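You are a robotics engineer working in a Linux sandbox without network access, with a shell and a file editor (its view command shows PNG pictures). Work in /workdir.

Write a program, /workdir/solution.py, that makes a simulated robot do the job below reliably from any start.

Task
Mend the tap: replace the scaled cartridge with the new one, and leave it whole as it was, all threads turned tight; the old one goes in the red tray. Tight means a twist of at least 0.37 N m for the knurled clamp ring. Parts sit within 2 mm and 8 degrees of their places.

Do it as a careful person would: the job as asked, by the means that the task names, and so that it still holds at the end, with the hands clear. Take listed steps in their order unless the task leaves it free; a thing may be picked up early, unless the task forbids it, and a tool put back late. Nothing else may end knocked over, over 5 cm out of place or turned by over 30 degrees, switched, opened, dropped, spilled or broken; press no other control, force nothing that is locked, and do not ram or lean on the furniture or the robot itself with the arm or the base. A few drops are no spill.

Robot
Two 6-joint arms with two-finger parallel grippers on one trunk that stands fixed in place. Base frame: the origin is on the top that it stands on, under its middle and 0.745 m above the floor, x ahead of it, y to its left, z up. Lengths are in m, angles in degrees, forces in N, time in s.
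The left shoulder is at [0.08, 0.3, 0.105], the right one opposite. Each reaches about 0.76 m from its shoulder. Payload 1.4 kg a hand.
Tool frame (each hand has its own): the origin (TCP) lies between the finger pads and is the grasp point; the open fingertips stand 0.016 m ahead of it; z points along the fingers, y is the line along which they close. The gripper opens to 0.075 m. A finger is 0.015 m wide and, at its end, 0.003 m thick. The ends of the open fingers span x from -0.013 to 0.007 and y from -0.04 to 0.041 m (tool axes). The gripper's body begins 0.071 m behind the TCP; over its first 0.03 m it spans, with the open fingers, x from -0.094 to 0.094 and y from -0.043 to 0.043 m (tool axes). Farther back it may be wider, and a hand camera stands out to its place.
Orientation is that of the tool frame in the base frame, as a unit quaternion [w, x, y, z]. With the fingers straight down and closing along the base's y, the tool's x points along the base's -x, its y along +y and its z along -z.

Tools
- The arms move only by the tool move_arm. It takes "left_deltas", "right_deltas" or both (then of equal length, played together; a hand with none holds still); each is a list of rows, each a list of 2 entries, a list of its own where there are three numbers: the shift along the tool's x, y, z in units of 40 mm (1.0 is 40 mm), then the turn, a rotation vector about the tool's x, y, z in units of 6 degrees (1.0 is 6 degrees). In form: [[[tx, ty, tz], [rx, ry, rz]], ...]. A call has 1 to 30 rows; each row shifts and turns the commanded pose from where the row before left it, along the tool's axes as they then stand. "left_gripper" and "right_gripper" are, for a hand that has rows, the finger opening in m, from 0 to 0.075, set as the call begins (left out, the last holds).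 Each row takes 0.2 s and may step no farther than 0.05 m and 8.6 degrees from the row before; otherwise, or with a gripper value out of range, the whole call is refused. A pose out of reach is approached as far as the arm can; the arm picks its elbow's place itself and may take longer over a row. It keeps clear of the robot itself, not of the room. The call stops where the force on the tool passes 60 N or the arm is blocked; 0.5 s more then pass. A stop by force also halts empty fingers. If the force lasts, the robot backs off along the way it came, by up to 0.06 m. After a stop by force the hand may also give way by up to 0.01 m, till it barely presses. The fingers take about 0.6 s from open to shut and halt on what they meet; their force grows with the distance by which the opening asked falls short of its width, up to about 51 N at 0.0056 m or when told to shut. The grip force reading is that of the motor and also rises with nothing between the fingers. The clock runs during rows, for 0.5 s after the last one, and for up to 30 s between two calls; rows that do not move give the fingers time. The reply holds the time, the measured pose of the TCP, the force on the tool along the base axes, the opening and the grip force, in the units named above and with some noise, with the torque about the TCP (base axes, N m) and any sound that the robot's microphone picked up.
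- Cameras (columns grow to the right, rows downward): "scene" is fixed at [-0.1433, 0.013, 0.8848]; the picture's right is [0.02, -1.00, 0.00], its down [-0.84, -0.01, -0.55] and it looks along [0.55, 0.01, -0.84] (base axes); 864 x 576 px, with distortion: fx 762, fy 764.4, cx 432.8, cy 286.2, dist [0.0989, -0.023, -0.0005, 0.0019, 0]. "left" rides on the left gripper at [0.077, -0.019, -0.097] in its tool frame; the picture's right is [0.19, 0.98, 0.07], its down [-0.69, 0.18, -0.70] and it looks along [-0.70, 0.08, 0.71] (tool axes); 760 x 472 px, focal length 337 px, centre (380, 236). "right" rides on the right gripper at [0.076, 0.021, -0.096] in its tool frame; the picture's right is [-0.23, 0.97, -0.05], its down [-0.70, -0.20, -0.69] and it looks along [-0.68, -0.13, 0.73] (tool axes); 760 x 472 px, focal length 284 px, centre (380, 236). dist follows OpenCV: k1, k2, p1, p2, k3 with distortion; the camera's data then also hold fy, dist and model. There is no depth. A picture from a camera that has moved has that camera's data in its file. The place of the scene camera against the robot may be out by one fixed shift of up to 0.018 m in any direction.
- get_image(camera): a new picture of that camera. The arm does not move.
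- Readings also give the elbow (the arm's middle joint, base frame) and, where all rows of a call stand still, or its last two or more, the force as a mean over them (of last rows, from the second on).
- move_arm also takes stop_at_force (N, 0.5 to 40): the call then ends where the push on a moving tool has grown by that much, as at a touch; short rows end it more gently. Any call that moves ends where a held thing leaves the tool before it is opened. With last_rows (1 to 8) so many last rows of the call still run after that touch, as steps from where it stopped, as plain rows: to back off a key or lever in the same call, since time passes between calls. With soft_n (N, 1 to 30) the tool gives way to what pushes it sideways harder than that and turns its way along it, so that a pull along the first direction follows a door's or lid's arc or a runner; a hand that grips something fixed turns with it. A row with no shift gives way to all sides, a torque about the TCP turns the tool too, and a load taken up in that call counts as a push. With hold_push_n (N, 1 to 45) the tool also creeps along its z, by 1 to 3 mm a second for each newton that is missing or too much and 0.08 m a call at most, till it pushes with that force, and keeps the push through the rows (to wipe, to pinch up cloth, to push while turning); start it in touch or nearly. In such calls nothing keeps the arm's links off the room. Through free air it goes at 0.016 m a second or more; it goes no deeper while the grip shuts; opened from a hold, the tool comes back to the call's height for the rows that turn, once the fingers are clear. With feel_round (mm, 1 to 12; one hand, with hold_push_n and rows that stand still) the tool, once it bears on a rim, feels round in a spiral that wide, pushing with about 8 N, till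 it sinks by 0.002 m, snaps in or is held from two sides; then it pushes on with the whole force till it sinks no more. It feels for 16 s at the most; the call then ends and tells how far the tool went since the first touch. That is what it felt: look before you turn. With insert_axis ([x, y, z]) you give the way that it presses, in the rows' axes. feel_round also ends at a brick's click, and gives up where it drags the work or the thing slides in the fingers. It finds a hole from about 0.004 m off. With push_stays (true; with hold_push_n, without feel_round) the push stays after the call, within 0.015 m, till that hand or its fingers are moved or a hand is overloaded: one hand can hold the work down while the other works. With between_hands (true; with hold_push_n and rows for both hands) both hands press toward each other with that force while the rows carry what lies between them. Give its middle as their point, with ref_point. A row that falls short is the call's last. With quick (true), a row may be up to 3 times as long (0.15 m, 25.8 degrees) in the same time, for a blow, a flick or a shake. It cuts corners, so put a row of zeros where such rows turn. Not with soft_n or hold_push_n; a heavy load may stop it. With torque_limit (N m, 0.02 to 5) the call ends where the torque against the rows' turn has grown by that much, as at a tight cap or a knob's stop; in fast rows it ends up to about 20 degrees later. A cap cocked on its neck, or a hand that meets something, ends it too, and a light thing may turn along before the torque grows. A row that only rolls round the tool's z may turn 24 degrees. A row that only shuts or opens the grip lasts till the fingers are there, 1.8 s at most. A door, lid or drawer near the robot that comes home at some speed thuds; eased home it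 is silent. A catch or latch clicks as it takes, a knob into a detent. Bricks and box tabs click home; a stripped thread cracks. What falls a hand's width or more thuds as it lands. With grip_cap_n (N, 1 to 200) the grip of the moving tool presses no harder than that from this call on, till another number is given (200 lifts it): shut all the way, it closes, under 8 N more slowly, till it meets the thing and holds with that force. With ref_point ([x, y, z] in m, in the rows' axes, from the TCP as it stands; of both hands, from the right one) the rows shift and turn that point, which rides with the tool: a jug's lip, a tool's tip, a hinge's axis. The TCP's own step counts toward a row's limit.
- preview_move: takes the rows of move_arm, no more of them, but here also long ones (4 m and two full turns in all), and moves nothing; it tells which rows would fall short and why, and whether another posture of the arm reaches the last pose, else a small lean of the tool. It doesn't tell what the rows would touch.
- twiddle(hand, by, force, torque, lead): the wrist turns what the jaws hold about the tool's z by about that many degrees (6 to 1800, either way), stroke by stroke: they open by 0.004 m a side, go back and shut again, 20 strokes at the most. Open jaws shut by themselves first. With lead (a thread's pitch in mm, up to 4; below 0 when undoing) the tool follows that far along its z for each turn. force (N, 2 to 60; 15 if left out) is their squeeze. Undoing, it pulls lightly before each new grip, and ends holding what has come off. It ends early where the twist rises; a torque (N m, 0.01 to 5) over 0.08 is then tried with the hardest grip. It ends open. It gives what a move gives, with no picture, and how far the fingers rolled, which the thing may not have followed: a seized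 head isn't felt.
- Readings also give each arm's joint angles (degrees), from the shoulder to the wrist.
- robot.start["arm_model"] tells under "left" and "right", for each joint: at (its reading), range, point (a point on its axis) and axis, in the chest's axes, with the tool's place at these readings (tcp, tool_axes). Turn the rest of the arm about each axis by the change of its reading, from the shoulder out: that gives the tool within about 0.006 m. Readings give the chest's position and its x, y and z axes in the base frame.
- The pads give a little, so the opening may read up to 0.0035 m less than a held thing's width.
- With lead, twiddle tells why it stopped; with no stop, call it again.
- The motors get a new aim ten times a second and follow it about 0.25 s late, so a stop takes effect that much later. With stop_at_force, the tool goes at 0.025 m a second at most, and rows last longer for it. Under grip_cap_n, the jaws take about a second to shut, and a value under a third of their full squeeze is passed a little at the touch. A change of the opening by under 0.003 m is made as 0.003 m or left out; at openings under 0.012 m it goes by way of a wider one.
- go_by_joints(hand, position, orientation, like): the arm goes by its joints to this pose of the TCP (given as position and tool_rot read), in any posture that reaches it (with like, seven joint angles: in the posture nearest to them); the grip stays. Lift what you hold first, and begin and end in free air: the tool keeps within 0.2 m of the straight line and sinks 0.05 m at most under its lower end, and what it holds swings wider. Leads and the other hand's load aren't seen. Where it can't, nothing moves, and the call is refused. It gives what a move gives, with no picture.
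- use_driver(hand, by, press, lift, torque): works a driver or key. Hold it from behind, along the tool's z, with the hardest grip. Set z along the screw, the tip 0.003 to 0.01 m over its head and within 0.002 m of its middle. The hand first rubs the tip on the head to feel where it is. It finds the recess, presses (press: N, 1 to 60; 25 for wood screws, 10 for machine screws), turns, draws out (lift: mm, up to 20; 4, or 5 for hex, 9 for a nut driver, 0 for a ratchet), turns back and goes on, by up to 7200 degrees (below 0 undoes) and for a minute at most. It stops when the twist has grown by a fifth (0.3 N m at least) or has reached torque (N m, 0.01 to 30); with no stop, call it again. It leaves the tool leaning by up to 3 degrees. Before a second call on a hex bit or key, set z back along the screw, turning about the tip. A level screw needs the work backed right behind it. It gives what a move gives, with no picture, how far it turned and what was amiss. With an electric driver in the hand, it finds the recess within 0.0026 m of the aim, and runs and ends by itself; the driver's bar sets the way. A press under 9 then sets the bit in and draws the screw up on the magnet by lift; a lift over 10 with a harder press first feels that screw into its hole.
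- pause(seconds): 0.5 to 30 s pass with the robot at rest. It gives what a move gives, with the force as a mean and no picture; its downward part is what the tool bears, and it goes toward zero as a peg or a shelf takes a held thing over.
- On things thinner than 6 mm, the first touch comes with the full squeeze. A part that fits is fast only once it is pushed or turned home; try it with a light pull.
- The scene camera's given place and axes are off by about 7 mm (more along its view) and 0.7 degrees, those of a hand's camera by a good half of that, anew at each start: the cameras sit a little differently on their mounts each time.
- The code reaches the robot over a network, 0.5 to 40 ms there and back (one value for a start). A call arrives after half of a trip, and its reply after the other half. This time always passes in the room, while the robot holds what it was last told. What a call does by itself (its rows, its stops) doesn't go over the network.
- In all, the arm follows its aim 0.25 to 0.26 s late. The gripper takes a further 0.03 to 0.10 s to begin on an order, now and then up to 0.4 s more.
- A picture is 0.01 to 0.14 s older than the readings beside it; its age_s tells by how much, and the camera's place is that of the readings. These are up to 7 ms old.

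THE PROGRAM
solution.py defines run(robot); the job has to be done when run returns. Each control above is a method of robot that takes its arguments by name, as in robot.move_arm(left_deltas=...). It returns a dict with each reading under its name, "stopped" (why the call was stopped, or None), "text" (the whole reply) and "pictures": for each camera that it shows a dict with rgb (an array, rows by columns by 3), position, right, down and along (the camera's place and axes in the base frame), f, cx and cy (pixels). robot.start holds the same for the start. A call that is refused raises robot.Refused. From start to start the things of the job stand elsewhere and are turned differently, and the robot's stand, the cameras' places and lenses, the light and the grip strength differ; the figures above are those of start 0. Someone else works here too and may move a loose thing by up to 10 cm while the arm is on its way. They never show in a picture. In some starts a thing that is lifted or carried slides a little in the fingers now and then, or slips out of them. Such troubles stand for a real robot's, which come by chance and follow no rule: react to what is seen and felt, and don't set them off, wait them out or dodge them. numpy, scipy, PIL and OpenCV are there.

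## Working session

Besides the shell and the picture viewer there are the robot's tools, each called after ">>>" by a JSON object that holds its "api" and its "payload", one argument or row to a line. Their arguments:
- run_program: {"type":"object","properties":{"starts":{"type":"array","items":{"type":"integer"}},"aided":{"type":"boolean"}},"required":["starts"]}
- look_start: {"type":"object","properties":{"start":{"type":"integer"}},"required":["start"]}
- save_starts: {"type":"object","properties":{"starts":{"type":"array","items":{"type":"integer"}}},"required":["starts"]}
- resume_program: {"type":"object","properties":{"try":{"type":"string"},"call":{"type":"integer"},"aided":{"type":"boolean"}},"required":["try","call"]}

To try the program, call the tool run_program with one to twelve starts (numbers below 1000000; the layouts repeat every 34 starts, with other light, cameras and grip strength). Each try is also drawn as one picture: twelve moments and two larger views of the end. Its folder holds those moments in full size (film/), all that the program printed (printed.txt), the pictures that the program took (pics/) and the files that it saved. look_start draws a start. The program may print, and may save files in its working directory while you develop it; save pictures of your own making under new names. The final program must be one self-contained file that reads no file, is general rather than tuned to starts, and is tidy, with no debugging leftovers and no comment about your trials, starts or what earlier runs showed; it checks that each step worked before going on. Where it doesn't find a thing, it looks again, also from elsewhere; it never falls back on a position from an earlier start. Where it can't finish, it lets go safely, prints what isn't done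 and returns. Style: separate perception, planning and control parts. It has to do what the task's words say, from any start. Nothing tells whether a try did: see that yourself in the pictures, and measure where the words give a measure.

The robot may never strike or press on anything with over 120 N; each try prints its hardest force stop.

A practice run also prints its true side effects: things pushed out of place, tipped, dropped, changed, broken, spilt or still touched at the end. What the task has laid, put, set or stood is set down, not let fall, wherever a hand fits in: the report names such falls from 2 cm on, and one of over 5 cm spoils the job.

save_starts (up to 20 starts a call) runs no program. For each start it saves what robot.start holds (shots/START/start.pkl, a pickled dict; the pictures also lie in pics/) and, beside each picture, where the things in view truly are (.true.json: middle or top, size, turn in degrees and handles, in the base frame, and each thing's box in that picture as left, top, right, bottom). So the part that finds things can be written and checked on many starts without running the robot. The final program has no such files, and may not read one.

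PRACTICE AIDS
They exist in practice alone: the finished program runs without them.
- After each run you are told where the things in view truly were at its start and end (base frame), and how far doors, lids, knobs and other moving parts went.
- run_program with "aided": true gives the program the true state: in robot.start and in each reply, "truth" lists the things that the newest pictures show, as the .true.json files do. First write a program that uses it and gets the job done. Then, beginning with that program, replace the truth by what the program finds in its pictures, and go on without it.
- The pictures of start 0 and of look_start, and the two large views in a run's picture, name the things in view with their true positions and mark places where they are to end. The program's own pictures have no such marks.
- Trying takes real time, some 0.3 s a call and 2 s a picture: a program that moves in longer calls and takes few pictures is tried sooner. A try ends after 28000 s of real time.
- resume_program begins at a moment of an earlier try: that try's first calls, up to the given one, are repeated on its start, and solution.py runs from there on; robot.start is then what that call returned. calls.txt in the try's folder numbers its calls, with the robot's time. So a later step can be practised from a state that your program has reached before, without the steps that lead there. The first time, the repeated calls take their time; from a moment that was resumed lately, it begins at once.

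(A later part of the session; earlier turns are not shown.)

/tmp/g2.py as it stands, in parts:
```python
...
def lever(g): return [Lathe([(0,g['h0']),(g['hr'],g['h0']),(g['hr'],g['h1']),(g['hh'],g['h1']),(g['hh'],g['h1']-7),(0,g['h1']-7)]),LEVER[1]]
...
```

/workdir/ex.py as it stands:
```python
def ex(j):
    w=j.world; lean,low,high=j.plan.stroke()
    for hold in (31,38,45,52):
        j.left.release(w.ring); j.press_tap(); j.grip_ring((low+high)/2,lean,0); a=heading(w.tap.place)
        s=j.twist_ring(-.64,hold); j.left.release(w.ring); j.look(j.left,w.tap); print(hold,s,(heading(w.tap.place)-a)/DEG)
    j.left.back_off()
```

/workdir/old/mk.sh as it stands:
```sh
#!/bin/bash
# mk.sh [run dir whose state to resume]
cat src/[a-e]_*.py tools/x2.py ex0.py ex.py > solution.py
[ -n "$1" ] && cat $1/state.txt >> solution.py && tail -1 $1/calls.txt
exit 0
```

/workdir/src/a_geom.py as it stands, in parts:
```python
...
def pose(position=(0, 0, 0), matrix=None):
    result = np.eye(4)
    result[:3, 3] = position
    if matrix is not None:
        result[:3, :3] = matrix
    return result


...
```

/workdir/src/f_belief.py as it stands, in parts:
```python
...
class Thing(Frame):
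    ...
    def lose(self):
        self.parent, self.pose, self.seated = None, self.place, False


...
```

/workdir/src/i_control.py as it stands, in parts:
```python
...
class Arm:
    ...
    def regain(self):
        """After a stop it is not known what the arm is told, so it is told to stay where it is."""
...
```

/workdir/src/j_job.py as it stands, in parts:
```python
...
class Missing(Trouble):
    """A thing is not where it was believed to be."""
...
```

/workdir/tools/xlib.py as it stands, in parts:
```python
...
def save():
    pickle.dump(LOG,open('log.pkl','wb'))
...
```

```bash
cd /workdir && ls runs/042_start237 runs/042_start237/pics | tail -50; sed -n 325,350p runs/042_start237/calls.txt; cat mk.sh; cat tools/debug.py
```

```text
285_left.json
285_left.png
291_left.json
291_left.png
296_left.json
296_left.png
302_left.json
302_left.png
310_left.json
310_left.png
327_left.json
327_left.png
328_right.json
328_right.png
330_left.json
330_left.png
332_left.json
332_left.png
338_left.json
338_left.png
340_left.json
340_left.png
346_left.json
346_left.png
362_left.json
362_left.png
363_right.json
363_right.png
365_left.json
365_left.png
379_left.json
379_left.png
380_right.json
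380_right.png
386_left.json
386_left.png
395_left.json
395_left.png
402_left.json
402_left.png
411_left.json
411_left.png
418_left.json
418_left.png
425_left.json
425_left.png
433_left.json
433_left.png
440_left.json
440_left.png
325 595.3 s move_arm
326 596.7 s move_arm
327 596.7 s get_image
328 597.3 s get_image
329 600.9 s move_arm
330 600.9 s get_image
331 602.1 s move_arm
332 602.8 s move_arm
333 603.9 s move_arm
334 605.3 s move_arm
335 606.4 s move_arm
336 607.5 s move_arm
337 608.7 s move_arm
338 609.8 s move_arm
339 610.7 s move_arm
340 612.0 s move_arm
341 613.2 s move_arm
342 614.3 s move_arm
343 614.4 s get_image
344 614.9 s get_image
345 617.2 s move_arm
346 618.7 s move_arm
347 621.9 s move_arm
348 624.0 s move_arm
349 630.6 s move_arm
350 630.6 s get_image
#!/bin/bash
# mk.sh            debug build      | mk.sh final
# mk.sh STATE.pkl SKIP [LAST] [FIRST-expr]   resume build
cd /workdir
if [ "$1" = final ]; then cat src/[a-j]_*.py > solution.py; python3 -m py_compile solution.py; exit; fi
cat src/[a-j]_*.py tools/snap.py tools/debug.py > solution.py; [ -n "$4" ] && cat ex.py >> solution.py
python3 - "$@" <<'P' >> solution.py
import sys,base64,zlib
a=sys.argv[1:]+['']*4
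print('RESUME=%r'%(base64.b64encode(zlib.compress(open(a[0],'rb').read())).decode() if a[0] else None))
import os; print('DROPS=%s'%os.environ.get('DROPS'))
print('SKIP=%s; LAST=%s; FIRST=%r'%(a[1] or 0,a[2] or None,a[3]))
P
python3 -m py_compile solution.py
import pickle, time, traceback, base64, zlib, functools
class D:
    drops=0; calls=0; clock=0; depth=0; out=None; truth=None; job=None; looks=None; cpu=0; fits=[]
def say(*a):
    D.out.write('%4d %5.0f '%(D.calls,D.clock)+'  '*D.depth+' '.join(str(x) for x in a)+'\n'); D.out.flush()
class Proxy:
    def __init__(s,robot,start): s.r=robot; s.Refused=robot.Refused; s.start=start
    def __getattr__(s,name):
        def call(**k):
            h=D.job and D.job.world.held_by(D.job.world.left)
            if DROPS and h and 'left_deltas' in k and 'left_gripper' not in k and D.drops<DROPS[1] and h.name.split()[0] in DROPS[2]:
                by=[f.name for f in traceback.extract_stack()]
                if not {'push_home','let_go_on_tap','touch_down','release','start_on'}&set(by) and not ('pull_off' in by and D.job.rise_of(h)<0.004) and D.rng.random()<DROPS[0]*(1+len(k['left_deltas'])/4):
                    D.drops+=1; n=D.rng.integers(1,len(k['left_deltas'])+1); still=[[[0,0,0],[0,0,0]]]
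                    call0(left_deltas=k['left_deltas'][:n]); say('!! TEST DROP',h.name,[b for b in by if hasattr(Job,b)][-2:])
                    call0(left_deltas=still*2,left_gripper=0.075); r=call0(left_deltas=still,left_gripper=0.0)
                    return dict(r,stopped='test drop')
            return call0(**k)
        def call0(**k):
            D.calls+=1
            try: r=getattr(s.r,name)(**k)
            except s.r.Refused as e:
                say('!! REFUSED',name,str(e)[:200]); raise
            D.clock=r.get('clock',D.clock)
            if r.get('truth'): D.truth=r['truth']
            if name=='get_image':
                c=k['camera']; p=dict(r['pictures'][c]); p['png']=cv2.imencode('.png',np.asarray(p.pop('rgb'),np.uint8))[1]
                pickle.dump(dict(call=D.calls,cam=c,pic=p,state=snapshot(D.job.world),truth=r.get('truth')),D.looks); D.looks.flush()
            else:
                side=k.get('hand') or ('left' if 'left_deltas' in k else 'right')
                odd=[l for l in r['text'].split('\n') if l.strip() and not l.startswith(('clock','left','right','chest'))]
                say('.',name[:4],side[0],len(k.get(side+'_deltas',[])),{a:b for a,b in k.items() if a not in ('hand','position','orientation','like') and 'deltas' not in a} or '',
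                    f1(np.array(r[side+'_position'])*1000),'w%.1f'%(r[side+'_gripper_width']*1000),'g%.0f'%r[side+'_finger_force'],'F',f1(r[side+'_wrist_force'],0),'Tz%.2f'%r[side+'_wrist_torque'][2],
                    ('!! '+str(r['stopped'])) if r['stopped'] else '',('## '+' | '.join(odd)[:250]) if odd else '')
            return r
        return call
def nm(a):
    return getattr(a,'name',None) or getattr(a,'side',None) or getattr(a,'__name__',None) or ('%.4g'%a if isinstance(a,(int,float)) else a if isinstance(a,str) else '_')
def dump():
    j=D.job
    pickle.dump(dict(world=snapshot(j.world),start=D.start,arms=[{k:v for k,v in vars(a).items() if isinstance(v,(np.ndarray,float,int,bool))} for a in j.arms],
       job={k:v for k,v in vars(j).items() if isinstance(v,(str,float,int,bool,type(None),np.ndarray,set))},calls=D.calls),open('state_%d.pkl'%D.calls,'wb'))
def traced(cls,name):
    f=getattr(cls,name)
    @functools.wraps(f)
    def g(self,*a,**k):
        if name in ('attempt','screw_on_ring','line_up','start_on','twist_ring','fetch','recover'): dump()
        say('>'+name,*[nm(x) for x in a]); D.depth+=1
        try: return f(self,*a,**k)
        except Trouble as e:
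            if not getattr(e,'said',0): say('!! TROUBLE',type(e).__name__,e); e.said=1
            raise
        finally: D.depth-=1
    setattr(cls,name,g)
for c_ in Job.__mro__[:-1]:
    for n_,f_ in list(vars(c_).items()):
        if callable(f_) and not n_.startswith('_') and n_ not in ('view','look','rise_of','over_seat','ring_grip','ring_arc','steps','travel','look_from_both_sides','hand_direction','press_tap','outlooks','close_ups'): traced(c_,n_)
_best_fit=best_fit
def best_fit(*a,**k):
    f=_best_fit(*a,**k); D.fits=D.fits[-3:]+[f]; return f
_follow=View.follow
def follow(self,thing,*a,**k):
    w=self.world; D.fits=[]; cam=[n for n,c in w.cameras.items() if c is self.camera][0]; before=thing.within(self.camera)
    r=_follow(self,thing,*a,**k); extra=''
    if thing.parent in w.hands: extra+=' held'+six(thing.pose@turn(z=bearing(-inverse(thing.pose)[:3,0]))@turn(y=np.pi))
    if thing is not w.tap and w.known(w.tap) and length(thing.within(w.tap)[:2,3])<0.02:
        extra+=' ontap'+six(shift(z=-thing.model.seat)@thing.within(w.tap)@turn(z=0 if thing.model.period else -heading(thing.within(w.tap))))
        A,B=true_place(D.truth,'tap'),true_place(D.truth,thing.name)
        if A is not None and B is not None: extra+=' TRUE'+six(shift(z=-thing.model.seat)@inverse(A)@B,0)
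    else:
        B=true_place(D.truth,thing.name)
        if B is not None and thing.parent not in w.hands: extra+=' err'+f1(np.r_[(thing.position-B[:3,3])*1000,wrap(heading(thing.place)-heading(B),thing.model.period or 1e-9)/DEG],0)
    say('see',cam[0],thing.name,r,'/'.join('%.2f'%f.support for f in D.fits),'n%d'%(D.fits[0].count if D.fits else 0),'d'+six(inverse(before)@thing.within(self.camera)),extra); return r
View.follow=follow
_search=View.search
def search(self,thing,*a,**k):
    r=_search(self,thing,*a,**k); say('search',[n for n,c in self.world.cameras.items() if c is self.camera][0],thing.name,'%.2f'%r[0],six(r[1],0) if r[1] is not None else ''); return r
View.search=search
_key=View.key_scores
def key_scores(self,part,h):
    s=_key(self,part,h); b=h[np.argmax(s)]; B=true_place(D.truth,part.name)
    say('key %.0f'%(b/DEG),'%.1f'%s.max(),'next %.1f'%s[np.abs(wrap(h-b))>25*DEG].max(),'true %.0f'%(heading(B)/DEG%360) if B is not None else ''); return s
View.key_scores=key_scores
_bear=Arm.bear
def bear(self,way,*a,**k):
    try: return _bear(self,way,*a,**k)
    finally:
        w=self.world; h=w.held_by(self.hand)
        say('  bear',f1(k['force'],0) if 'force' in k else '','miss',six(pose(matrix=self.hand.place[:3,:3])@inverse(self.chain.forward(way[-1]))@self.chain.forward(self.hand.joints)@pose(matrix=self.hand.place[:3,:3].T)),
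            ('ontap'+six(shift(z=-h.model.seat)@h.within(w.tap)@turn(z=0 if h.model.period else -heading(h.within(w.tap))))) if h and length(h.within(w.tap)[:2,3])<0.02 else '')
Arm.bear=bear
_send=Arm.send
def send(self,aims,*a,**k):
    rec=dict(side=self.side,aim0=self.aim.copy(),q0=self.hand.joints.copy(),aims=np.array(aims),by=[f.name for f in traceback.extract_stack()[-9:-1] if f.name!='g'],held=nm(self.world.held_by(self.hand) or ''),sag=self.sag.copy())
    try: return _send(self,aims,*a,**k)
    finally: pickle.dump(dict(rec,q=self.hand.joints.copy(),call=D.calls,F=self.reply[self.side+'_wrist_force'],T=self.reply[self.side+'_wrist_torque']),D.moves); D.moves.flush()
Arm.send=send
_init=Job.__init__
def init(self,robot):
    _init(self,robot); D.job=self
    if RESUME:
        restore(self.world,RESUME['world']); vars(self).update(RESUME['job'])
        for a,d in zip(self.arms,RESUME['arms']): vars(a).update(d); a.take(robot.r.start)
Job.__init__=init
_steps=Job.steps
def steps(self):
    s=_steps(self)
    return (eval(FIRST,globals(),dict(j=self,w=self.world)) if FIRST else [])+s[SKIP:LAST]
Job.steps=steps
_run=run
def run(robot):
    global RESUME
    RESUME=pickle.loads(zlib.decompress(base64.b64decode(RESUME))) if isinstance(RESUME,str) else RESUME
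    D.out=open('say.txt','w'); D.looks=open('looks.pkl','wb'); D.moves=open('moves.pkl','wb'); D.calls=RESUME['calls'] if RESUME else 0; D.truth=robot.start.get('truth')
    D.rng=np.random.default_rng(int(abs(sum(robot.start['pictures']['scene']['position']))*1e6)+D.calls if robot.start.get('pictures',{}).get('scene') else D.calls)
    start=RESUME['start'] if RESUME else robot.start
    D.start=dict(start,pictures={c:dict(p,rgb=np.zeros((4,4,3),np.uint8)) for c,p in start['pictures'].items()})
    pickle.dump(start,D.looks); t0=time.process_time()
    try: _run(Proxy(robot,start))
    except Exception: say('!! CRASH',traceback.format_exc()); print(traceback.format_exc()[-500:])
    dump(); say('END cpu %.0f'%(time.process_time()-t0))
```

```bash
cd /workdir && ls runs/042_start237; ls runs/042_start237/film; python3 -c "
from PIL import Image
import glob
fs=['runs/042_start237/pics/%s.png'%n for n in ('379_left','386_left','395_left','440_left')]
ims=[Image.open(f) for f in fs]
W=Image.new('RGB',(1520,944))
for i,m in enumerate(ims): W.paste(m,((i%2)*760,(i//2)*472))
W.resize((1140,708)).save('/tmp/a.png')
"; ls runs/042_start237/pics | grep scene; cat runs/042_start237/pics/440_left.json
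```

```text
calls.txt
film
film.png
pics
printed.txt
solution.py
00_0s.png
01_14s.png
02_43s.png
03_82s.png
04_164s.png
05_204s.png
06_260s.png
07_321s.png
08_397s.png
09_523s.png
10_648s.png
11_761s.png
000_scene.json
000_scene.png
003_scene.json
003_scene.png
007_scene.json
007_scene.png
008_scene.json
008_scene.png
045_scene.json
045_scene.png
049_scene.json
049_scene.png
{"position": [0.2201, 0.1798, 0.1546], "right": [0.3429, -0.8064, -0.4819], "down": [-0.5217, -0.5901, 0.6162], "along": [-0.7813, 0.0401, -0.623], "f": 281.4, "cx": 380.0, "cy": 236.0, "age_s": 0.043}
```

View /tmp/a.png

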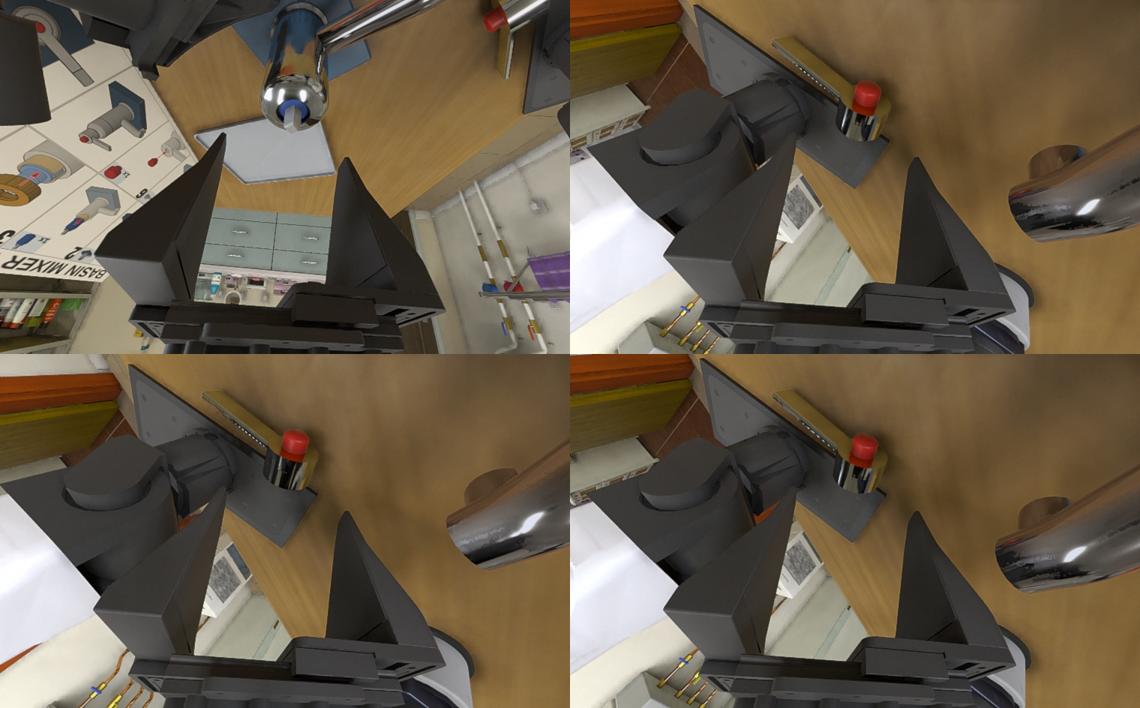

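```bash
cd /workdir && ./mk.sh && for s in 225 233; do ls runs/042_start$s/pics | grep right.png | tail -1; done; python3 -c "
from PIL import Image
import glob
fs=[sorted(glob.glob('runs/042_start%d/pics/*right.png'%s))[-1] for s in (225,233)]
ims=[Image.open(f) for f in fs]
W=Image.new('RGB',(1520,472))
for i,m in enumerate(ims): W.paste(m,((i%2)*760,(i//2)*472))
W.resize((1140,354)).save('/tmp/a.png')
"
```

```text
426_right.png
464_right.png
```

View /tmp/a.png

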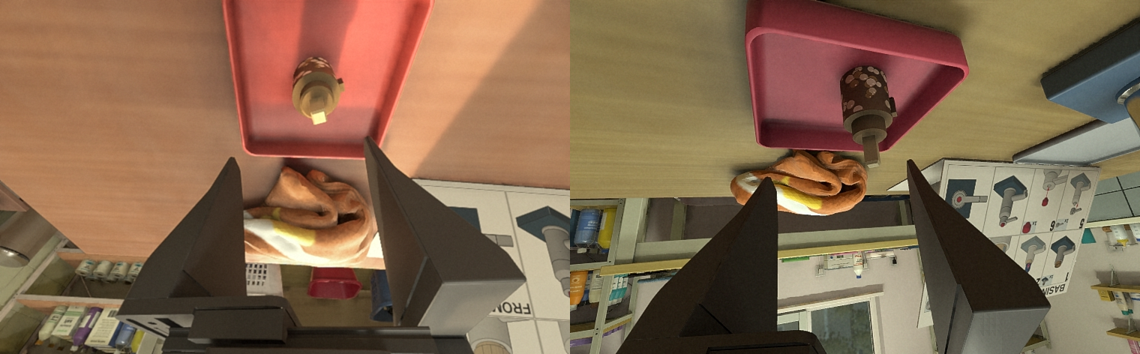

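>>> {"api": "run_program", "payload": {
  "starts": [237,232,238,239],
  "aided": true
}}

```text
start 237: the program ran to its end; ended at 577 s after 389 calls; force stops 0; side effects: none; picture: runs/043_start237/film.png
truly, at the start (base frame, m): spare basin mixer middle [0.258, 0.122, 0.056], turned -95.0 degrees; new cartridge middle [0.406, 0.259, 0.034], turned -29.0 degrees; dome cover middle [0.29, 0.119, 0.116], turned -95.0 degrees; mixer lever middle [0.257, 0.122, 0.153], turned -95.0 degrees; lever plug middle [0.29, 0.119, 0.163], turned -95.0 degrees; red tray top [0.224, -0.128, 0.0], turned -129.0 degrees; orange t-shirt middle [0.381, -0.247, 0.018], its own corners (two of the hem, then the upper outer ends) [[0.434, -0.261, -0.001], [0.374, -0.249, -0.003], [0.395, -0.179, -0.003], [0.34, -0.363, -0.003]], the middle of its top edge [0.323, -0.245, -0.002], 22% lying open; grey spares tray middle [0.48, 0.276, 0.002], turned -109.0 degrees; red tray middle [0.224, -0.128, 0.01], turned -129.0 degrees; mixer leaflet middle [0.629, 0.038, 0.128], turned -130.0 degrees
truly, at the end (base frame, m): spare basin mixer middle [0.259, 0.124, 0.056], turned -96.0 degrees; dome cover middle [0.291, 0.121, 0.116], turned -96.0 degrees; mixer lever middle [0.258, 0.124, 0.153], turned -96.0 degrees; lever plug middle [0.291, 0.121, 0.163], turned -96.0 degrees; scaled cartridge middle [0.223, -0.124, 0.034], turned -160.0 degrees; red tray top [0.224, -0.128, 0.0], turned -129.0 degrees; orange t-shirt middle [0.381, -0.247, 0.018], its own corners (two of the hem, then the upper outer ends) [[0.434, -0.261, -0.001], [0.374, -0.249, -0.003], [0.395, -0.179, -0.003], [0.34, -0.363, -0.003]], the middle of its top edge [0.323, -0.245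, -0.002], 22% lying open; grey spares tray middle [0.48, 0.276, 0.002], turned -109.0 degrees; red tray middle [0.224, -0.128, 0.01], turned -129.0 degrees
The tap is mended.

start 232: the program ran to its end; ended at 615 s after 412 calls; force stops 0; side effects: none; picture: runs/043_start232/film.png
truly, at the start (base frame, m): spare basin mixer middle [0.341, 0.189, 0.055], turned -89.0 degrees; new cartridge middle [0.212, 0.371, 0.033], turned 128.0 degrees; dome cover middle [0.373, 0.189, 0.116], turned -89.0 degrees; mixer lever middle [0.34, 0.189, 0.152], turned -89.0 degrees; lever plug middle [0.373, 0.189, 0.162], turned -89.0 degrees; red tray top [0.297, -0.008, -0.001], turned -103.0 degrees; mixer leaflet middle [0.555, 0.331, 0.128], turned -91.0 degrees; grey spares tray middle [0.306, 0.416, 0.001], turned -86.0 degrees; red tray middle [0.297, -0.008, 0.009], turned -103.0 degrees; orange t-shirt middle [0.558, 0.0, 0.017], its own corners (two of the hem, then the upper outer ends) [[0.609, 0.023, -0.002], [0.554, -0.005, -0.003], [0.526, 0.062, -0.004], [0.601, -0.115, -0.003]], the middle of its top edge [0.513, -0.034, -0.003], 22% lying open
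truly, at the end (base frame, m): spare basin mixer middle [0.341, 0.189, 0.055], turned -89.0 degrees; dome cover middle [0.373, 0.19, 0.116], turned -88.0 degrees; mixer lever middle [0.34, 0.189, 0.152], turned -89.0 degrees; lever plug middle [0.373, 0.19, 0.162], turned -89.0 degrees; scaled cartridge middle [0.296, -0.004, 0.033], turned -140.0 degrees; red tray top [0.297, -0.008, -0.001], turned -103.0 degrees; grey spares tray middle [0.306, 0.416, 0.001], turned -86.0 degrees; mixer leaflet middle [0.555, 0.331, 0.128], turned -91.0 degrees; red tray middle [0.297, -0.008, 0.009], turned -103.0 degrees
The tap is mended.

start 238: the program ran to its end; ended at 569 s after 375 calls; force stops 0; side effects: none; picture: runs/043_start238/film.png
truly, at the start (base frame, m): spare basin mixer middle [0.307, 0.074, 0.055], turned -125.0 degrees; new cartridge middle [0.359, 0.284, 0.033], turned -17.0 degrees; dome cover middle [0.333, 0.056, 0.115], turned -125.0 degrees; mixer lever middle [0.306, 0.075, 0.152], turned -125.0 degrees; lever plug middle [0.333, 0.056, 0.162], turned -125.0 degrees; red tray top [0.148, -0.054, -0.001], turned -131.0 degrees; grey spares tray middle [0.431, 0.299, 0.001], turned -123.0 degrees; orange t-shirt middle [0.337, -0.19, 0.017], its own corners (two of the hem, then the upper outer ends) [[0.39, -0.205, -0.002], [0.33, -0.192, -0.004], [0.352, -0.121, -0.004], [0.296, -0.306, -0.004]], the middle of its top edge [0.279, -0.187, -0.003], 22% lying open; mixer leaflet middle [0.59, 0.073, 0.127], turned -128.0 degrees; red tray middle [0.148, -0.054, 0.009], turned -131.0 degrees
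truly, at the end (base frame, m): spare basin mixer middle [0.307, 0.075, 0.055], turned -125.0 degrees; dome cover middle [0.334, 0.056, 0.115], turned -125.0 degrees; mixer lever middle [0.307, 0.076, 0.152], turned -126.0 degrees; lever plug middle [0.334, 0.056, 0.162], turned -126.0 degrees; scaled cartridge middle [0.162, -0.047, 0.033], turned 179.0 degrees; red tray top [0.148, -0.054, -0.001], turned -131.0 degrees; grey spares tray middle [0.431, 0.299, 0.001], turned -123.0 degrees; orange t-shirt middle [0.337, -0.19, 0.017], its own corners (two of the hem, then the upper outer ends) [[0.39, -0.205, -0.002], [0.33, -0.192, -0.004], [0.352, -0.121, -0.004], [0.296, -0.306, -0.004]], the middle of its top edge [0.279, -0.187, -0.003], 22% lying open; mixer leaflet middle [0.59, 0.073, 0.127], turned -128.0 degrees; red tray middle [0.148, -0.054, 0.009], turned -131.0 degrees
Trouble: the new cartridge is not where it was
The tap is mended.

start 239: the program ran to its end; ended at 538 s after 344 calls; force stops 0; side effects: none; picture: runs/043_start239/film.png
truly, at the start (base frame, m): spare basin mixer middle [0.229, 0.077, 0.053], turned -103.0 degrees; new cartridge middle [0.17, 0.27, 0.031], turned 84.0 degrees; dome cover middle [0.26, 0.07, 0.113], turned -103.0 degrees; mixer lever middle [0.228, 0.078, 0.15], turned -103.0 degrees; lever plug middle [0.26, 0.07, 0.16], turned -103.0 degrees; red tray top [0.276, -0.106, -0.003], turned -90.0 degrees; mixer leaflet middle [0.527, 0.263, 0.125], turned -92.0 degrees; grey spares tray middle [0.267, 0.294, -0.001], turned -94.0 degrees; orange t-shirt middle [0.524, -0.137, 0.015], its own corners (two of the hem, then the upper outer ends) [[0.573, -0.112, -0.004], [0.52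, -0.143, -0.006], [0.489, -0.077, -0.006], [0.572, -0.25, -0.006]], the middle of its top edge [0.48, -0.174, -0.005], 22% lying open; red tray middle [0.276, -0.106, 0.007], turned -90.0 degrees
truly, at the end (base frame, m): spare basin mixer middle [0.229, 0.078, 0.053], turned -101.0 degrees; dome cover middle [0.26, 0.072, 0.113], turned -103.0 degrees; mixer lever middle [0.227, 0.078, 0.15], turned -100.0 degrees; lever plug middle [0.26, 0.072, 0.16], turned -100.0 degrees; scaled cartridge middle [0.264, -0.123, 0.031], turned -160.0 degrees; red tray top [0.276, -0.106, -0.003], turned -90.0 degrees; grey spares tray middle [0.267, 0.294, -0.001], turned -94.0 degrees; mixer leaflet middle [0.527, 0.263, 0.125], turned -92.0 degrees; red tray middle [0.276, -0.106, 0.007], turned -90.0 degrees; orange t-shirt middle [0.524, -0.137, 0.015], its own corners (two of the hem, then the upper outer ends) [[0.573, -0.112, -0.004], [0.52, -0.143, -0.006], [0.489, -0.077, -0.006], [0.572, -0.25, -0.006]], the middle of its top edge [0.48, -0.174, -0.005], 22% lying open
Trouble: the new cartridge is not where it was
The tap is mended.
```

```bash
cd /workdir; sed -n 18,52p runs/042_start237/calls.txt | tr '\n' ';'; echo; ls runs/042_start237/pics | head -50 | grep png | tr '\n' ' '; echo; ls runs/043_start237 | tr '\n' ' '; grep -n ">attempt" runs/043_start237/say.txt; cat ex.py; cat tools/snap.py
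```

```text
18 40.3 s move_arm;19 40.4 s get_image;20 42.6 s move_arm;21 42.6 s get_image;22 44.5 s move_arm;23 45.6 s move_arm;24 46.5 s move_arm;25 47.3 s move_arm;26 48.0 s move_arm;27 48.7 s move_arm;28 49.9 s move_arm;29 49.9 s get_image;30 52.8 s move_arm;31 53.5 s go_by_joints;32 54.2 s go_by_joints;33 55.0 s move_arm;34 56.5 s move_arm;35 59.6 s move_arm;36 61.6 s move_arm;37 61.6 s get_image;38 81.7 s move_arm;39 81.7 s get_image;40 104.4 s get_image;41 123.9 s move_arm;42 127.3 s move_arm;43 127.3 s get_image;44 149.1 s move_arm;45 152.7 s move_arm;46 152.7 s get_image;47 163.8 s move_arm;48 163.9 s get_image;49 173.5 s move_arm;50 173.5 s get_image;51 175.8 s move_arm;52 175.9 s get_image;
000_left.png 000_right.png 000_scene.png 001_left.png 002_right.png 003_scene.png 007_scene.png 008_scene.png 011_left.png 013_right.png 016_right.png 018_right.png 023_left.png 026_left.png 035_left.png 045_scene.png 048_left.png 049_scene.png 053_right.png 057_left.png 060_left.png 063_right.png 065_right.png 070_left.png 072_left.png 
calls.txt film film.png looks.pkl moves.pkl pics printed.txt say.txt solution.py state_0.pkl state_11.pkl state_121.pkl state_149.pkl state_164.pkl state_170.pkl state_198.pkl state_206.pkl state_210.pkl state_220.pkl state_270.pkl state_286.pkl state_294.pkl state_300.pkl state_336.pkl state_344.pkl state_350.pkl state_38.pkl state_382.pkl state_389.pkl state_62.pkl 1:   0     0 >attempt survey
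32:  11    26 >attempt put_aside lever
78:  38    59 >attempt put_aside dome
120:  62    86 >attempt put_aside clamp ring
217: 121   206 >attempt discard old cartridge
267: 149   237 >attempt push_on new cartridge
358: 198   300 >attempt screw_on clamp ring
510: 286   450 >attempt push_on dome
602: 336   509 >attempt push_on lever
685: 382   561 >attempt confirm_discarded old cartridge
def ex(j):
    w=j.world; lean,low,high=j.plan.stroke()
    for hold in (31,38,45,52):
        j.left.release(w.ring); j.press_tap(); j.grip_ring((low+high)/2,lean,0); a=heading(w.tap.place)
        s=j.twist_ring(-.64,hold); j.left.release(w.ring); j.look(j.left,w.tap); print(hold,s,(heading(w.tap.place)-a)/DEG)
    j.left.back_off()


# ---------------- development only: state snapshots ----------------
def snapshot(world):
    F=world.filter.frames
    return dict(cov=world.filter.covariance.copy(),frames=[dict(pose=f.pose.copy(),parent=F.index(f.parent) if f.parent else None,
        **{k:(np.copy(getattr(f,k)) if isinstance(getattr(f,k),np.ndarray) else getattr(f,k)) for k in ('seated','errors','joints','opening') if hasattr(f,k)}) for f in F])
def restore(world,s):
    F=world.filter.frames; n=len(s['cov']); world.filter.covariance[:n,:n]=s['cov']
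    for f,d in zip(F,s['frames']):
        for k,v in d.items(): setattr(f,k,(F[v] if v is not None else None) if k=='parent' else (np.copy(v) if isinstance(v,np.ndarray) else v))
TRUE_NAMES={'tap':'spare basin mixer','grey tray':'grey spares tray','red tray':'red tray','old cartridge':'scaled cartridge','new cartridge':'new cartridge','clamp ring':'clamp ring','dome':'dome cover','lever':'mixer lever','leaflet':'mixer leaflet'}
TRUE_OFFS={'spare basin mixer':32,'new cartridge':1.7,'scaled cartridge':1.7,'mixer lever':33.4,'mixer leaflet':-22.5}
def true_place(tr,name):
    for t in tr or []:
        if TRUE_NAMES.get(name,name) in t['name'] and 'foot_top_z' in t:
            return shift(*t['centre'][:2],t['foot_top_z'][0])@turn(z=t['yaw']*DEG)@shift(y=TRUE_OFFS.get(t['name'],0)*MM)
def f1(v,n=1): return '['+' '.join('%.*f'%(n,x) for x in np.ravel(v))+']'
def six(T,n=1):
    s=as_six(T); return f1(np.r_[s[:3]*1000,s[3:]/DEG],n)
```

```bash
cd /workdir && cat src/e_arm.py src/f_belief.py
```

```text
# ======================================================================================
# Kinematics of one arm; joint angles and poses may come in stacks
# ======================================================================================

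class Chain:
    """The six joints of an arm, from the model that the robot gives."""

    def __init__(self, start, side):
        model = start["arm_model"][side]
        self.used = [k for k, (low, high) in enumerate(model["range"]) if high > low]
        chest = pose(start["chest position"], np.array(start["chest axes"], float).T)
        self.home = np.array(model["at"])[self.used] * DEG
        self.low, self.high = np.array(model["range"])[self.used].T * DEG
        self.points = apply(chest, np.array(model["point"])[self.used])
        self.axes = unit(np.array(model["axis"])[self.used] @ chest[:3, :3].T)
        self.tool = chest @ pose(model["tcp"], Rotation.from_matrix(np.array(model["tool_axes"]).T).as_matrix())
        self.foot = self.points[0] * [1, 1, 0]
        self.twists = np.zeros((6, 4, 4))
        for twist, point, axis in zip(self.twists, self.points, self.axes):
            twist[:3] = np.c_[skew(axis), np.cross(point, axis)]

    def links(self, joints):
        """How the base and each link have moved from the posture in which the model is given."""
        angles = np.moveaxis(joints - self.home, -1, 0)[..., None, None]
        frames = [np.eye(4) + 0 * angles[0]]
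        for twist, angle in zip(self.twists, angles):
            frames.append(frames[-1] @ (np.eye(4) + np.sin(angle) * twist + (1 - np.cos(angle)) * (twist @ twist)))
        return np.stack(frames, -3)

    def forward(self, joints):
        return self.links(joints)[..., -1, :, :] @ self.tool

    def slopes(self, joints):
        """The tool's pose, and how it shifts and turns along the base axes with each joint."""
        frames = self.links(joints)
        tool, turns = frames[..., -1, :, :] @ self.tool, frames[..., :6, :3, :3]
        axes = (turns @ self.axes[..., None])[..., 0]
        arms = tool[..., None, :3, 3] - (turns @ self.points[..., None])[..., 0] - frames[..., :6, :3, 3]
        return tool, np.concatenate([np.cross(axes, arms), axes], -1).swapaxes(-1, -2)

    def solve(self, targets, near=None, spare=0.0, strictness=0.15):
        """The joint angles that come nearest to a stack of poses, and by how far each falls short."""
        targets = np.reshape(targets, (-1, 4, 4))
        joints = np.zeros((len(targets), 6)) + ([0, 0.1, 1.8, 0.8, np.pi / 2, 0] if near is None else near)
        if near is None:
            away = bearing(targets[:, :3, 3] - self.foot) - bearing(self.tool[:3, 3] - self.foot)
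            joints[:, 0] = self.home[0] + away * self.axes[0, 2]
        weights = np.repeat([1, strictness], 3)
        for _ in range(40):
            tool, slopes = self.slopes(joints)
            error = np.c_[(targets - tool)[:, :3, 3], rotation_vector(targets @ inverse(tool))] * weights
            slopes = slopes * weights[:, None]
            pull = (error[:, None] @ slopes)[:, 0]
            free = ~np.where(pull > 0, joints >= self.high - spare, joints <= self.low + spare)
            slopes = slopes * free[:, None]
            step = np.linalg.solve(slopes.swapaxes(1, 2) @ slopes + 1e-6 * np.eye(6), (pull * free)[..., None])[..., 0]
            if np.abs(step).max() < 1e-5:
                break
            step /= np.maximum(1, np.abs(step).max(1, keepdims=True) / 0.3)
            joints = np.clip(joints + step, self.low + spare, self.high - spare)
        return joints, length(error)

    def margin(self, joints):
        """How far the nearest joint is from its end."""
        return np.minimum(joints - self.low, self.high - joints).min(-1)


class Bulk:
    """Balls that cover an arm, from the base to the fingers."""

    def __init__(self, chain, camera):
        self.chain, self.camera = chain, camera / MM
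        shoulder, elbow, wrist = chain.points[1:4]
        self.trunk = [(0, chain.foot + UP * z, 0.04) for z in (0.03, 0.07)]
        self.trunk += [(2, shoulder + share * (elbow - shoulder), 0.036) for share in (0, 0.17, 0.34, 0.51, 0.7)]
        self.limb = [(3, elbow + share * (wrist - elbow), 0.05 - 0.012 * share) for share in np.linspace(0, 1, 6)]
        self.limb += [(4, apply(chain.tool, point), 0.035) for point in ((-0.108, 0, -0.165), (-0.085, 0, -0.21))]
        self.first_of_hand = len(self.trunk) + len(self.limb)

    def hand(self, opening):
        """Rows of x, y, z and radius in the tool frame."""
        rows = [(-43, 0, -165, 35), (-43, 0, -120, 35), (*self.camera + (6, 0, -7), 21),
                (*self.camera * (0.45, 0.6, 1.15), 12)]
        for side, half in ((-1, -opening / MM / 2), (1, opening / MM / 2)):
            rows += [(x, side * 27, -88, 19) for x in (-78, -46, -12)]
            rows += [(x, half + side * y, z, r) for x, y, z, r in (
                (0, 17, -62, 16), (-44, 17, -62, 16), (-1, 10, -36, 9), (-42, 10, -36, 9),
                (3, 4, -12, 4), (-24, 4, -12, 4), (2, 1.5, 11, 2))]
        return np.array(rows) * MM

    def balls(self, joints, opening, load=np.zeros((0, 3))):
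        """Their middles for each posture, and their radii; load are more points in the tool frame."""
        hand = np.vstack([self.hand(opening), np.c_[load, np.zeros(len(load))]])
        links, points, radii = zip(*self.trunk, *self.limb, *((6, apply(self.chain.tool, b[:3]), b[3]) for b in hand))
        frames = self.chain.links(joints)[..., list(links), :3, :]
        return (frames @ np.c_[np.array(points), np.ones(len(points))][..., None])[..., 0], np.array(radii)


# ======================================================================================
# Perception, part 2: what is believed about the things, the cameras and the arms
# ======================================================================================

class Estimate:
    """A pose, and how its error (a nudge in its own frame) follows from the errors of the filter's numbers."""

    def __init__(self, T, slopes):
        self.pose, self.slopes = T, slopes

    def __matmul__(self, other):
        return Estimate(self.pose @ other.pose, adjoint(inverse(other.pose)) @ self.slopes + other.slopes)

    def inverse(self):
        return Estimate(inverse(self.pose), -adjoint(self.pose) @ self.slopes)


class Filter:
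    """One Kalman filter over the errors of all frames."""

    def __init__(self):
        self.frames, self.covariance = [], np.zeros((0, 0))

    def add(self, frame, covariance):
        slots = slice(len(self.covariance), len(self.covariance) + len(covariance))
        self.covariance = np.pad(self.covariance, (0, len(covariance)))
        self.covariance[slots, slots] = covariance
        self.frames.append(frame)
        return slots

    def spread(self, estimate):
        return estimate.slopes @ self.covariance @ estimate.slopes.T

    def update(self, estimate, prior, mean, covariance):
        """Takes in a fit of an estimate's nudge that started from the given prior."""
        gain = self.covariance @ estimate.slopes.T @ np.linalg.inv(prior)
        self.covariance = self.covariance - gain @ (prior - covariance) @ gain.T
        self.covariance = (self.covariance + self.covariance.T) / 2
        for frame in self.frames:
            frame.correct((gain @ mean)[frame.slots])


class Frame:
    """An uncertain pose in a parent frame."""

    def __init__(self, filter_, parent, T, covariance):
        self.filter, self.parent, self.pose = filter_, parent, T
        self.slots = filter_.add(self, covariance)

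    def own_slopes(self):
        return np.eye(6)

    def estimate(self):
        slopes = np.zeros((6, len(self.filter.covariance)))
        slopes[:, self.slots] = self.own_slopes()
        own = Estimate(self.pose, slopes)
        return self.parent.estimate() @ own if self.parent else own

    def seen_from(self, other):
        return other.estimate().inverse() @ self.estimate()

    @property
    def place(self):
        """The pose in the base frame."""
        return self.parent.place @ self.pose if self.parent else self.pose

    @property
    def position(self):
        return self.place[:3, 3]

    def within(self, other):
        return inverse(other.place) @ self.place

    def correct(self, change):
        self.pose = self.pose @ nudge(change)

    def loosen(self, covariance):
        self.filter.covariance[self.slots, self.slots] += covariance

    def attach(self, parent, T, covariance, inherited=(0, 0, 0, 0, 0, 0)):
        """Puts the frame at T in a new parent; the marked parts of its error stay what they were."""
        change = np.eye(len(self.filter.covariance))
        change[self.slots] = self.seen_from(parent).slopes * np.array(inherited)[:, None]
        self.filter.covariance = change @ self.filter.covariance @ change.T
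        self.parent, self.pose = parent, T
        self.loosen(covariance)


class Hand(Frame):
    """Where a tool truly is. Each joint is off its reading by a steady offset and by play that changes."""
    OFFSET, PLAY = 1.8 * DEG, 0.35 * DEG

    def __init__(self, filter_, start, side):
        super().__init__(filter_, None, None, np.diag(np.repeat([self.OFFSET, self.PLAY], 6) ** 2))
        self.side, self.chain, self.errors = side, Chain(start, side), np.zeros(12)
        self.joints, self.troubled = self.chain.home, []  # troubled: postures in which something went wrong
        self.read(start)
        mount = inverse(self.chain.forward(self.joints)) @ Picture(start["pictures"][side]).given
        self.camera, self.given_mount = Frame(filter_, self, mount, doubt((2.5, 2.5, 4), 0.35)), mount
        self.bulk = Bulk(self.chain, mount[:3, 3])

    @property
    def offsets(self):
        return self.errors[:6] + self.errors[6:]

    def read(self, reply):
        w, x, y, z = reply[self.side + "_tool_rot"]
        self.opening = reply[self.side + "_gripper_width"]
        self.note(pose(reply[self.side + "_position"], Rotation.from_quat([x, y, z, w]).as_matrix()),
                  np.array(reply[self.side + "_joint angles"])[self.chain.used] * DEG)

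    def note(self, tool, angles):
        """Takes in a new reading of the tool's pose. The farther a joint has gone, the less is known of its play."""
        joints = self.chain.solve(tool, angles, -10 * DEG)[0][0]
        travel = np.abs(joints - self.joints)
        keep = np.ones(len(self.filter.covariance))
        keep[self.slots][6:] = np.exp(-np.minimum(travel / (10 * DEG), 0.03) - travel / (25 * DEG)
                                      - travel.max() / (80 * DEG))
        self.filter.covariance *= np.outer(keep, keep)
        self.filter.covariance += np.diag((1 - keep ** 2) * self.PLAY ** 2)
        self.joints = joints
        self.correct(self.errors * (keep[self.slots] - 1))

    def strain(self):
        """Notes that a great load has come or gone, under which the joints give unread."""
        self.loosen(np.diag(np.repeat([0, 1 * DEG], 6) ** 2))

    def correct(self, change):
        self.errors = self.errors + change
        self.pose = self.chain.forward(self.joints + self.offsets)

    def own_slopes(self):
        slopes = np.kron(np.eye(2), self.pose[:3, :3].T) @ self.chain.slopes(self.joints + self.offsets)[1]
        return np.c_[slopes, slopes]

    def readings_for(self, targets, near=None):
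        """The joint readings at which the tool is truly at each target, and by how far it falls short."""
        joints, short = self.chain.solve(targets, near, -6 * DEG)
        return joints - self.offsets, short

    def balls(self, joints=None, opening=None, **load):
        joints = self.joints if joints is None else joints
        return self.bulk.balls(joints + self.offsets, self.opening if opening is None else opening, **load)


class Thing(Frame):
    """A thing of the job. It has no parent while it is not known where it is."""

    def __init__(self, filter_, model):
        super().__init__(filter_, None, np.eye(4), doubt(1, 1))
        self.model, self.name, self.seated = model, model.name, False
        self.makeshift = None  # the width at which it is gripped, if that is not by its proper grip

    @property
    def width(self):
        return self.makeshift or self.model.width

    @property
    def middle(self):
        return apply(self.place, self.model.middle)

    def attach(self, *arguments, **options):
        super().attach(*arguments, **options)
        self.seated = False

    def lose(self):
        self.parent, self.pose, self.seated = None, self.place, False


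class World:
    """All frames that the job needs."""

    def __init__(self, start):
        self.filter = Filter()
        self.table = Frame(self.filter, None, np.eye(4), doubt((0, 0, 7), 0))
        self.hands = self.left, self.right = [Hand(self.filter, start, side) for side in ("left", "right")]
        scene = Frame(self.filter, None, Picture(start["pictures"]["scene"]).given, doubt((9, 9, 14), 0.6))
        self.cameras = {"scene": scene, "left": self.left.camera, "right": self.right.camera}
        self.things = [Thing(self.filter, model) for model in (
            TAP, GREY_TRAY, RED_TRAY, OLD_CARTRIDGE, NEW_CARTRIDGE, RING, DOME, LEVER, LEAFLET)]
        (self.tap, self.grey_tray, self.red_tray, self.old, self.new, self.ring, self.dome, self.lever,
         self.leaflet) = self.things
        for part in (self.old, self.ring, self.dome, self.lever):
            self.seat(part)

    def seat(self, part):
        part.attach(self.tap, shift(z=part.model.seat), doubt(0.1, 0.1))
        part.seated = True

    def hold(self, hand, part, T):
        """Notes that a part is in the fingers, which fix it best along the line on which they close."""
        part.attach(hand, T, doubt((0.8, 0.15, 1), (0.4, 1.2, 0.4), inverse(T)) + doubt(0, (0, 0, 1.5)))

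    def known(self, frame):
        return frame in (self.table, *self.hands) or (frame is not None and self.known(frame.parent))

    def held_by(self, hand):
        return next((thing for thing in self.things if thing.parent is hand), None)

    def members(self, thing):
        """A thing and the parts that are seated in it."""
        return [thing] + [part for part in self.things if part.seated and part.parent is thing]

    def inside(self, tray, positions):
        """How far positions lie within the outline of a tray."""
        return (tray.model.half - np.abs(apply(inverse(tray.place), positions)[..., :2])).min(-1)

    def floor(self, positions):
        """The height of what a thing would stand on at each position."""
        height = np.zeros(np.shape(positions)[:-1])
        for tray in filter(self.known, (self.grey_tray, self.red_tray)):
            height = np.where(self.inside(tray, positions) > 0, Tray.FLOOR, height)
        if self.known(self.tap):
            beside_plate = TAP.solids[0].beyond(apply(inverse(self.tap.place), positions))[..., :2].max(-1)
            height = np.where(beside_plate < 0, PLATE_TOP, height)
        return height + self.table.position[2]

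    def resting(self, part, place):
        """A pose, raised or lowered until the part rests on what is under it."""
        return shift(z=self.floor(place[:3, 3]) - part.model.lowest(place)) @ place

    def stand(self, thing, place, covariance, **options):
        """Notes that a thing rests on the table or in a tray, at a pose in the base frame."""
        thing.attach(self.table, inverse(self.table.place) @ place, covariance, **options)
```

```bash
cd /workdir && cat > ex.py <<'E'
def ex(j):
    w=j.world
    if getattr(j,'once',0): return
    j.once=1
    for a in j.arms: a.regain()
    j.holding_tap=False
    w.lever.lose(); w.lever.pose=pose([.14,.24,0])
    raise Missing(w.lever)
E
./mk.sh runs/043_start237/state_336.pkl 8 "" "[('x',ex,j)]"
```

```text
(no output)
```

>>> {"api": "resume_program", "payload": {
  "try": "042_start237",
  "call": 348,
  "aided": true
}}

```text
start 237: the program ran to its end; ended at 814 s after 66 calls; force stops 0; side effects: none; picture: runs/044_start237/film.png
truly, at the start (base frame, m): spare basin mixer middle [0.258, 0.122, 0.056], turned -95.0 degrees; new cartridge middle [0.406, 0.259, 0.034], turned -29.0 degrees; dome cover middle [0.29, 0.119, 0.116], turned -95.0 degrees; mixer lever middle [0.257, 0.122, 0.153], turned -95.0 degrees; lever plug middle [0.29, 0.119, 0.163], turned -95.0 degrees; red tray top [0.224, -0.128, 0.0], turned -129.0 degrees; orange t-shirt middle [0.381, -0.247, 0.018], its own corners (two of the hem, then the upper outer ends) [[0.434, -0.261, -0.001], [0.374, -0.249, -0.003], [0.395, -0.179, -0.003], [0.34, -0.363, -0.003]], the middle of its top edge [0.323, -0.245, -0.002], 22% lying open; grey spares tray middle [0.48, 0.276, 0.002], turned -109.0 degrees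; red tray middle [0.224, -0.128, 0.01], turned -129.0 degrees; mixer leaflet middle [0.629, 0.038, 0.128], turned -130.0 degrees
truly, at the end (base frame, m): spare basin mixer middle [0.259, 0.123, 0.056], turned -94.0 degrees; new cartridge middle [0.289, 0.121, 0.116], turned -93.0 degrees; knurled clamp ring middle [0.291, 0.121, 0.114], turned 7.0 degrees; dome cover middle [0.291, 0.121, 0.116], turned -95.0 degrees; mixer lever middle [0.121, 0.253, 0.011], turned 99.0 degrees; lever plug middle [0.136, 0.221, 0.015], turned 99.0 degrees; scaled cartridge middle [0.224, -0.125, 0.034], turned -160.0 degrees; red tray top [0.224, -0.128, 0.0], turned -129.0 degrees; orange t-shirt middle [0.381, -0.247, 0.018], its own corners (two of the hem, then the upper outer ends) [[0.434, -0.261, -0.001], [0.374, -0.249, -0.003], [0.395, -0.179, -0.003], [0.34, -0.363, -0.003]], the middle of its top edge [0.323, -0.245, -0.002], 22% lying open; grey spares tray middle [0.48, 0.276, 0.002], turned -109.0 degrees; red tray middle [0.224, -0.128, 0.01], turned -129.0 degrees
Trouble: the lever is not where it was
Trouble: a pose was out of reach
Trouble: a pose was out of reach
Trouble: a pose was out of reach
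Trouble: a pose was out of reach
Trouble: a pose was out of reach
Trouble: a pose was out of reach
Trouble: a pose was out of reach
Trouble: a pose was out of reach
Stopped: a pose was out of reach
Not done: put on the lever; check that the old cartridge is still in the red tray
```

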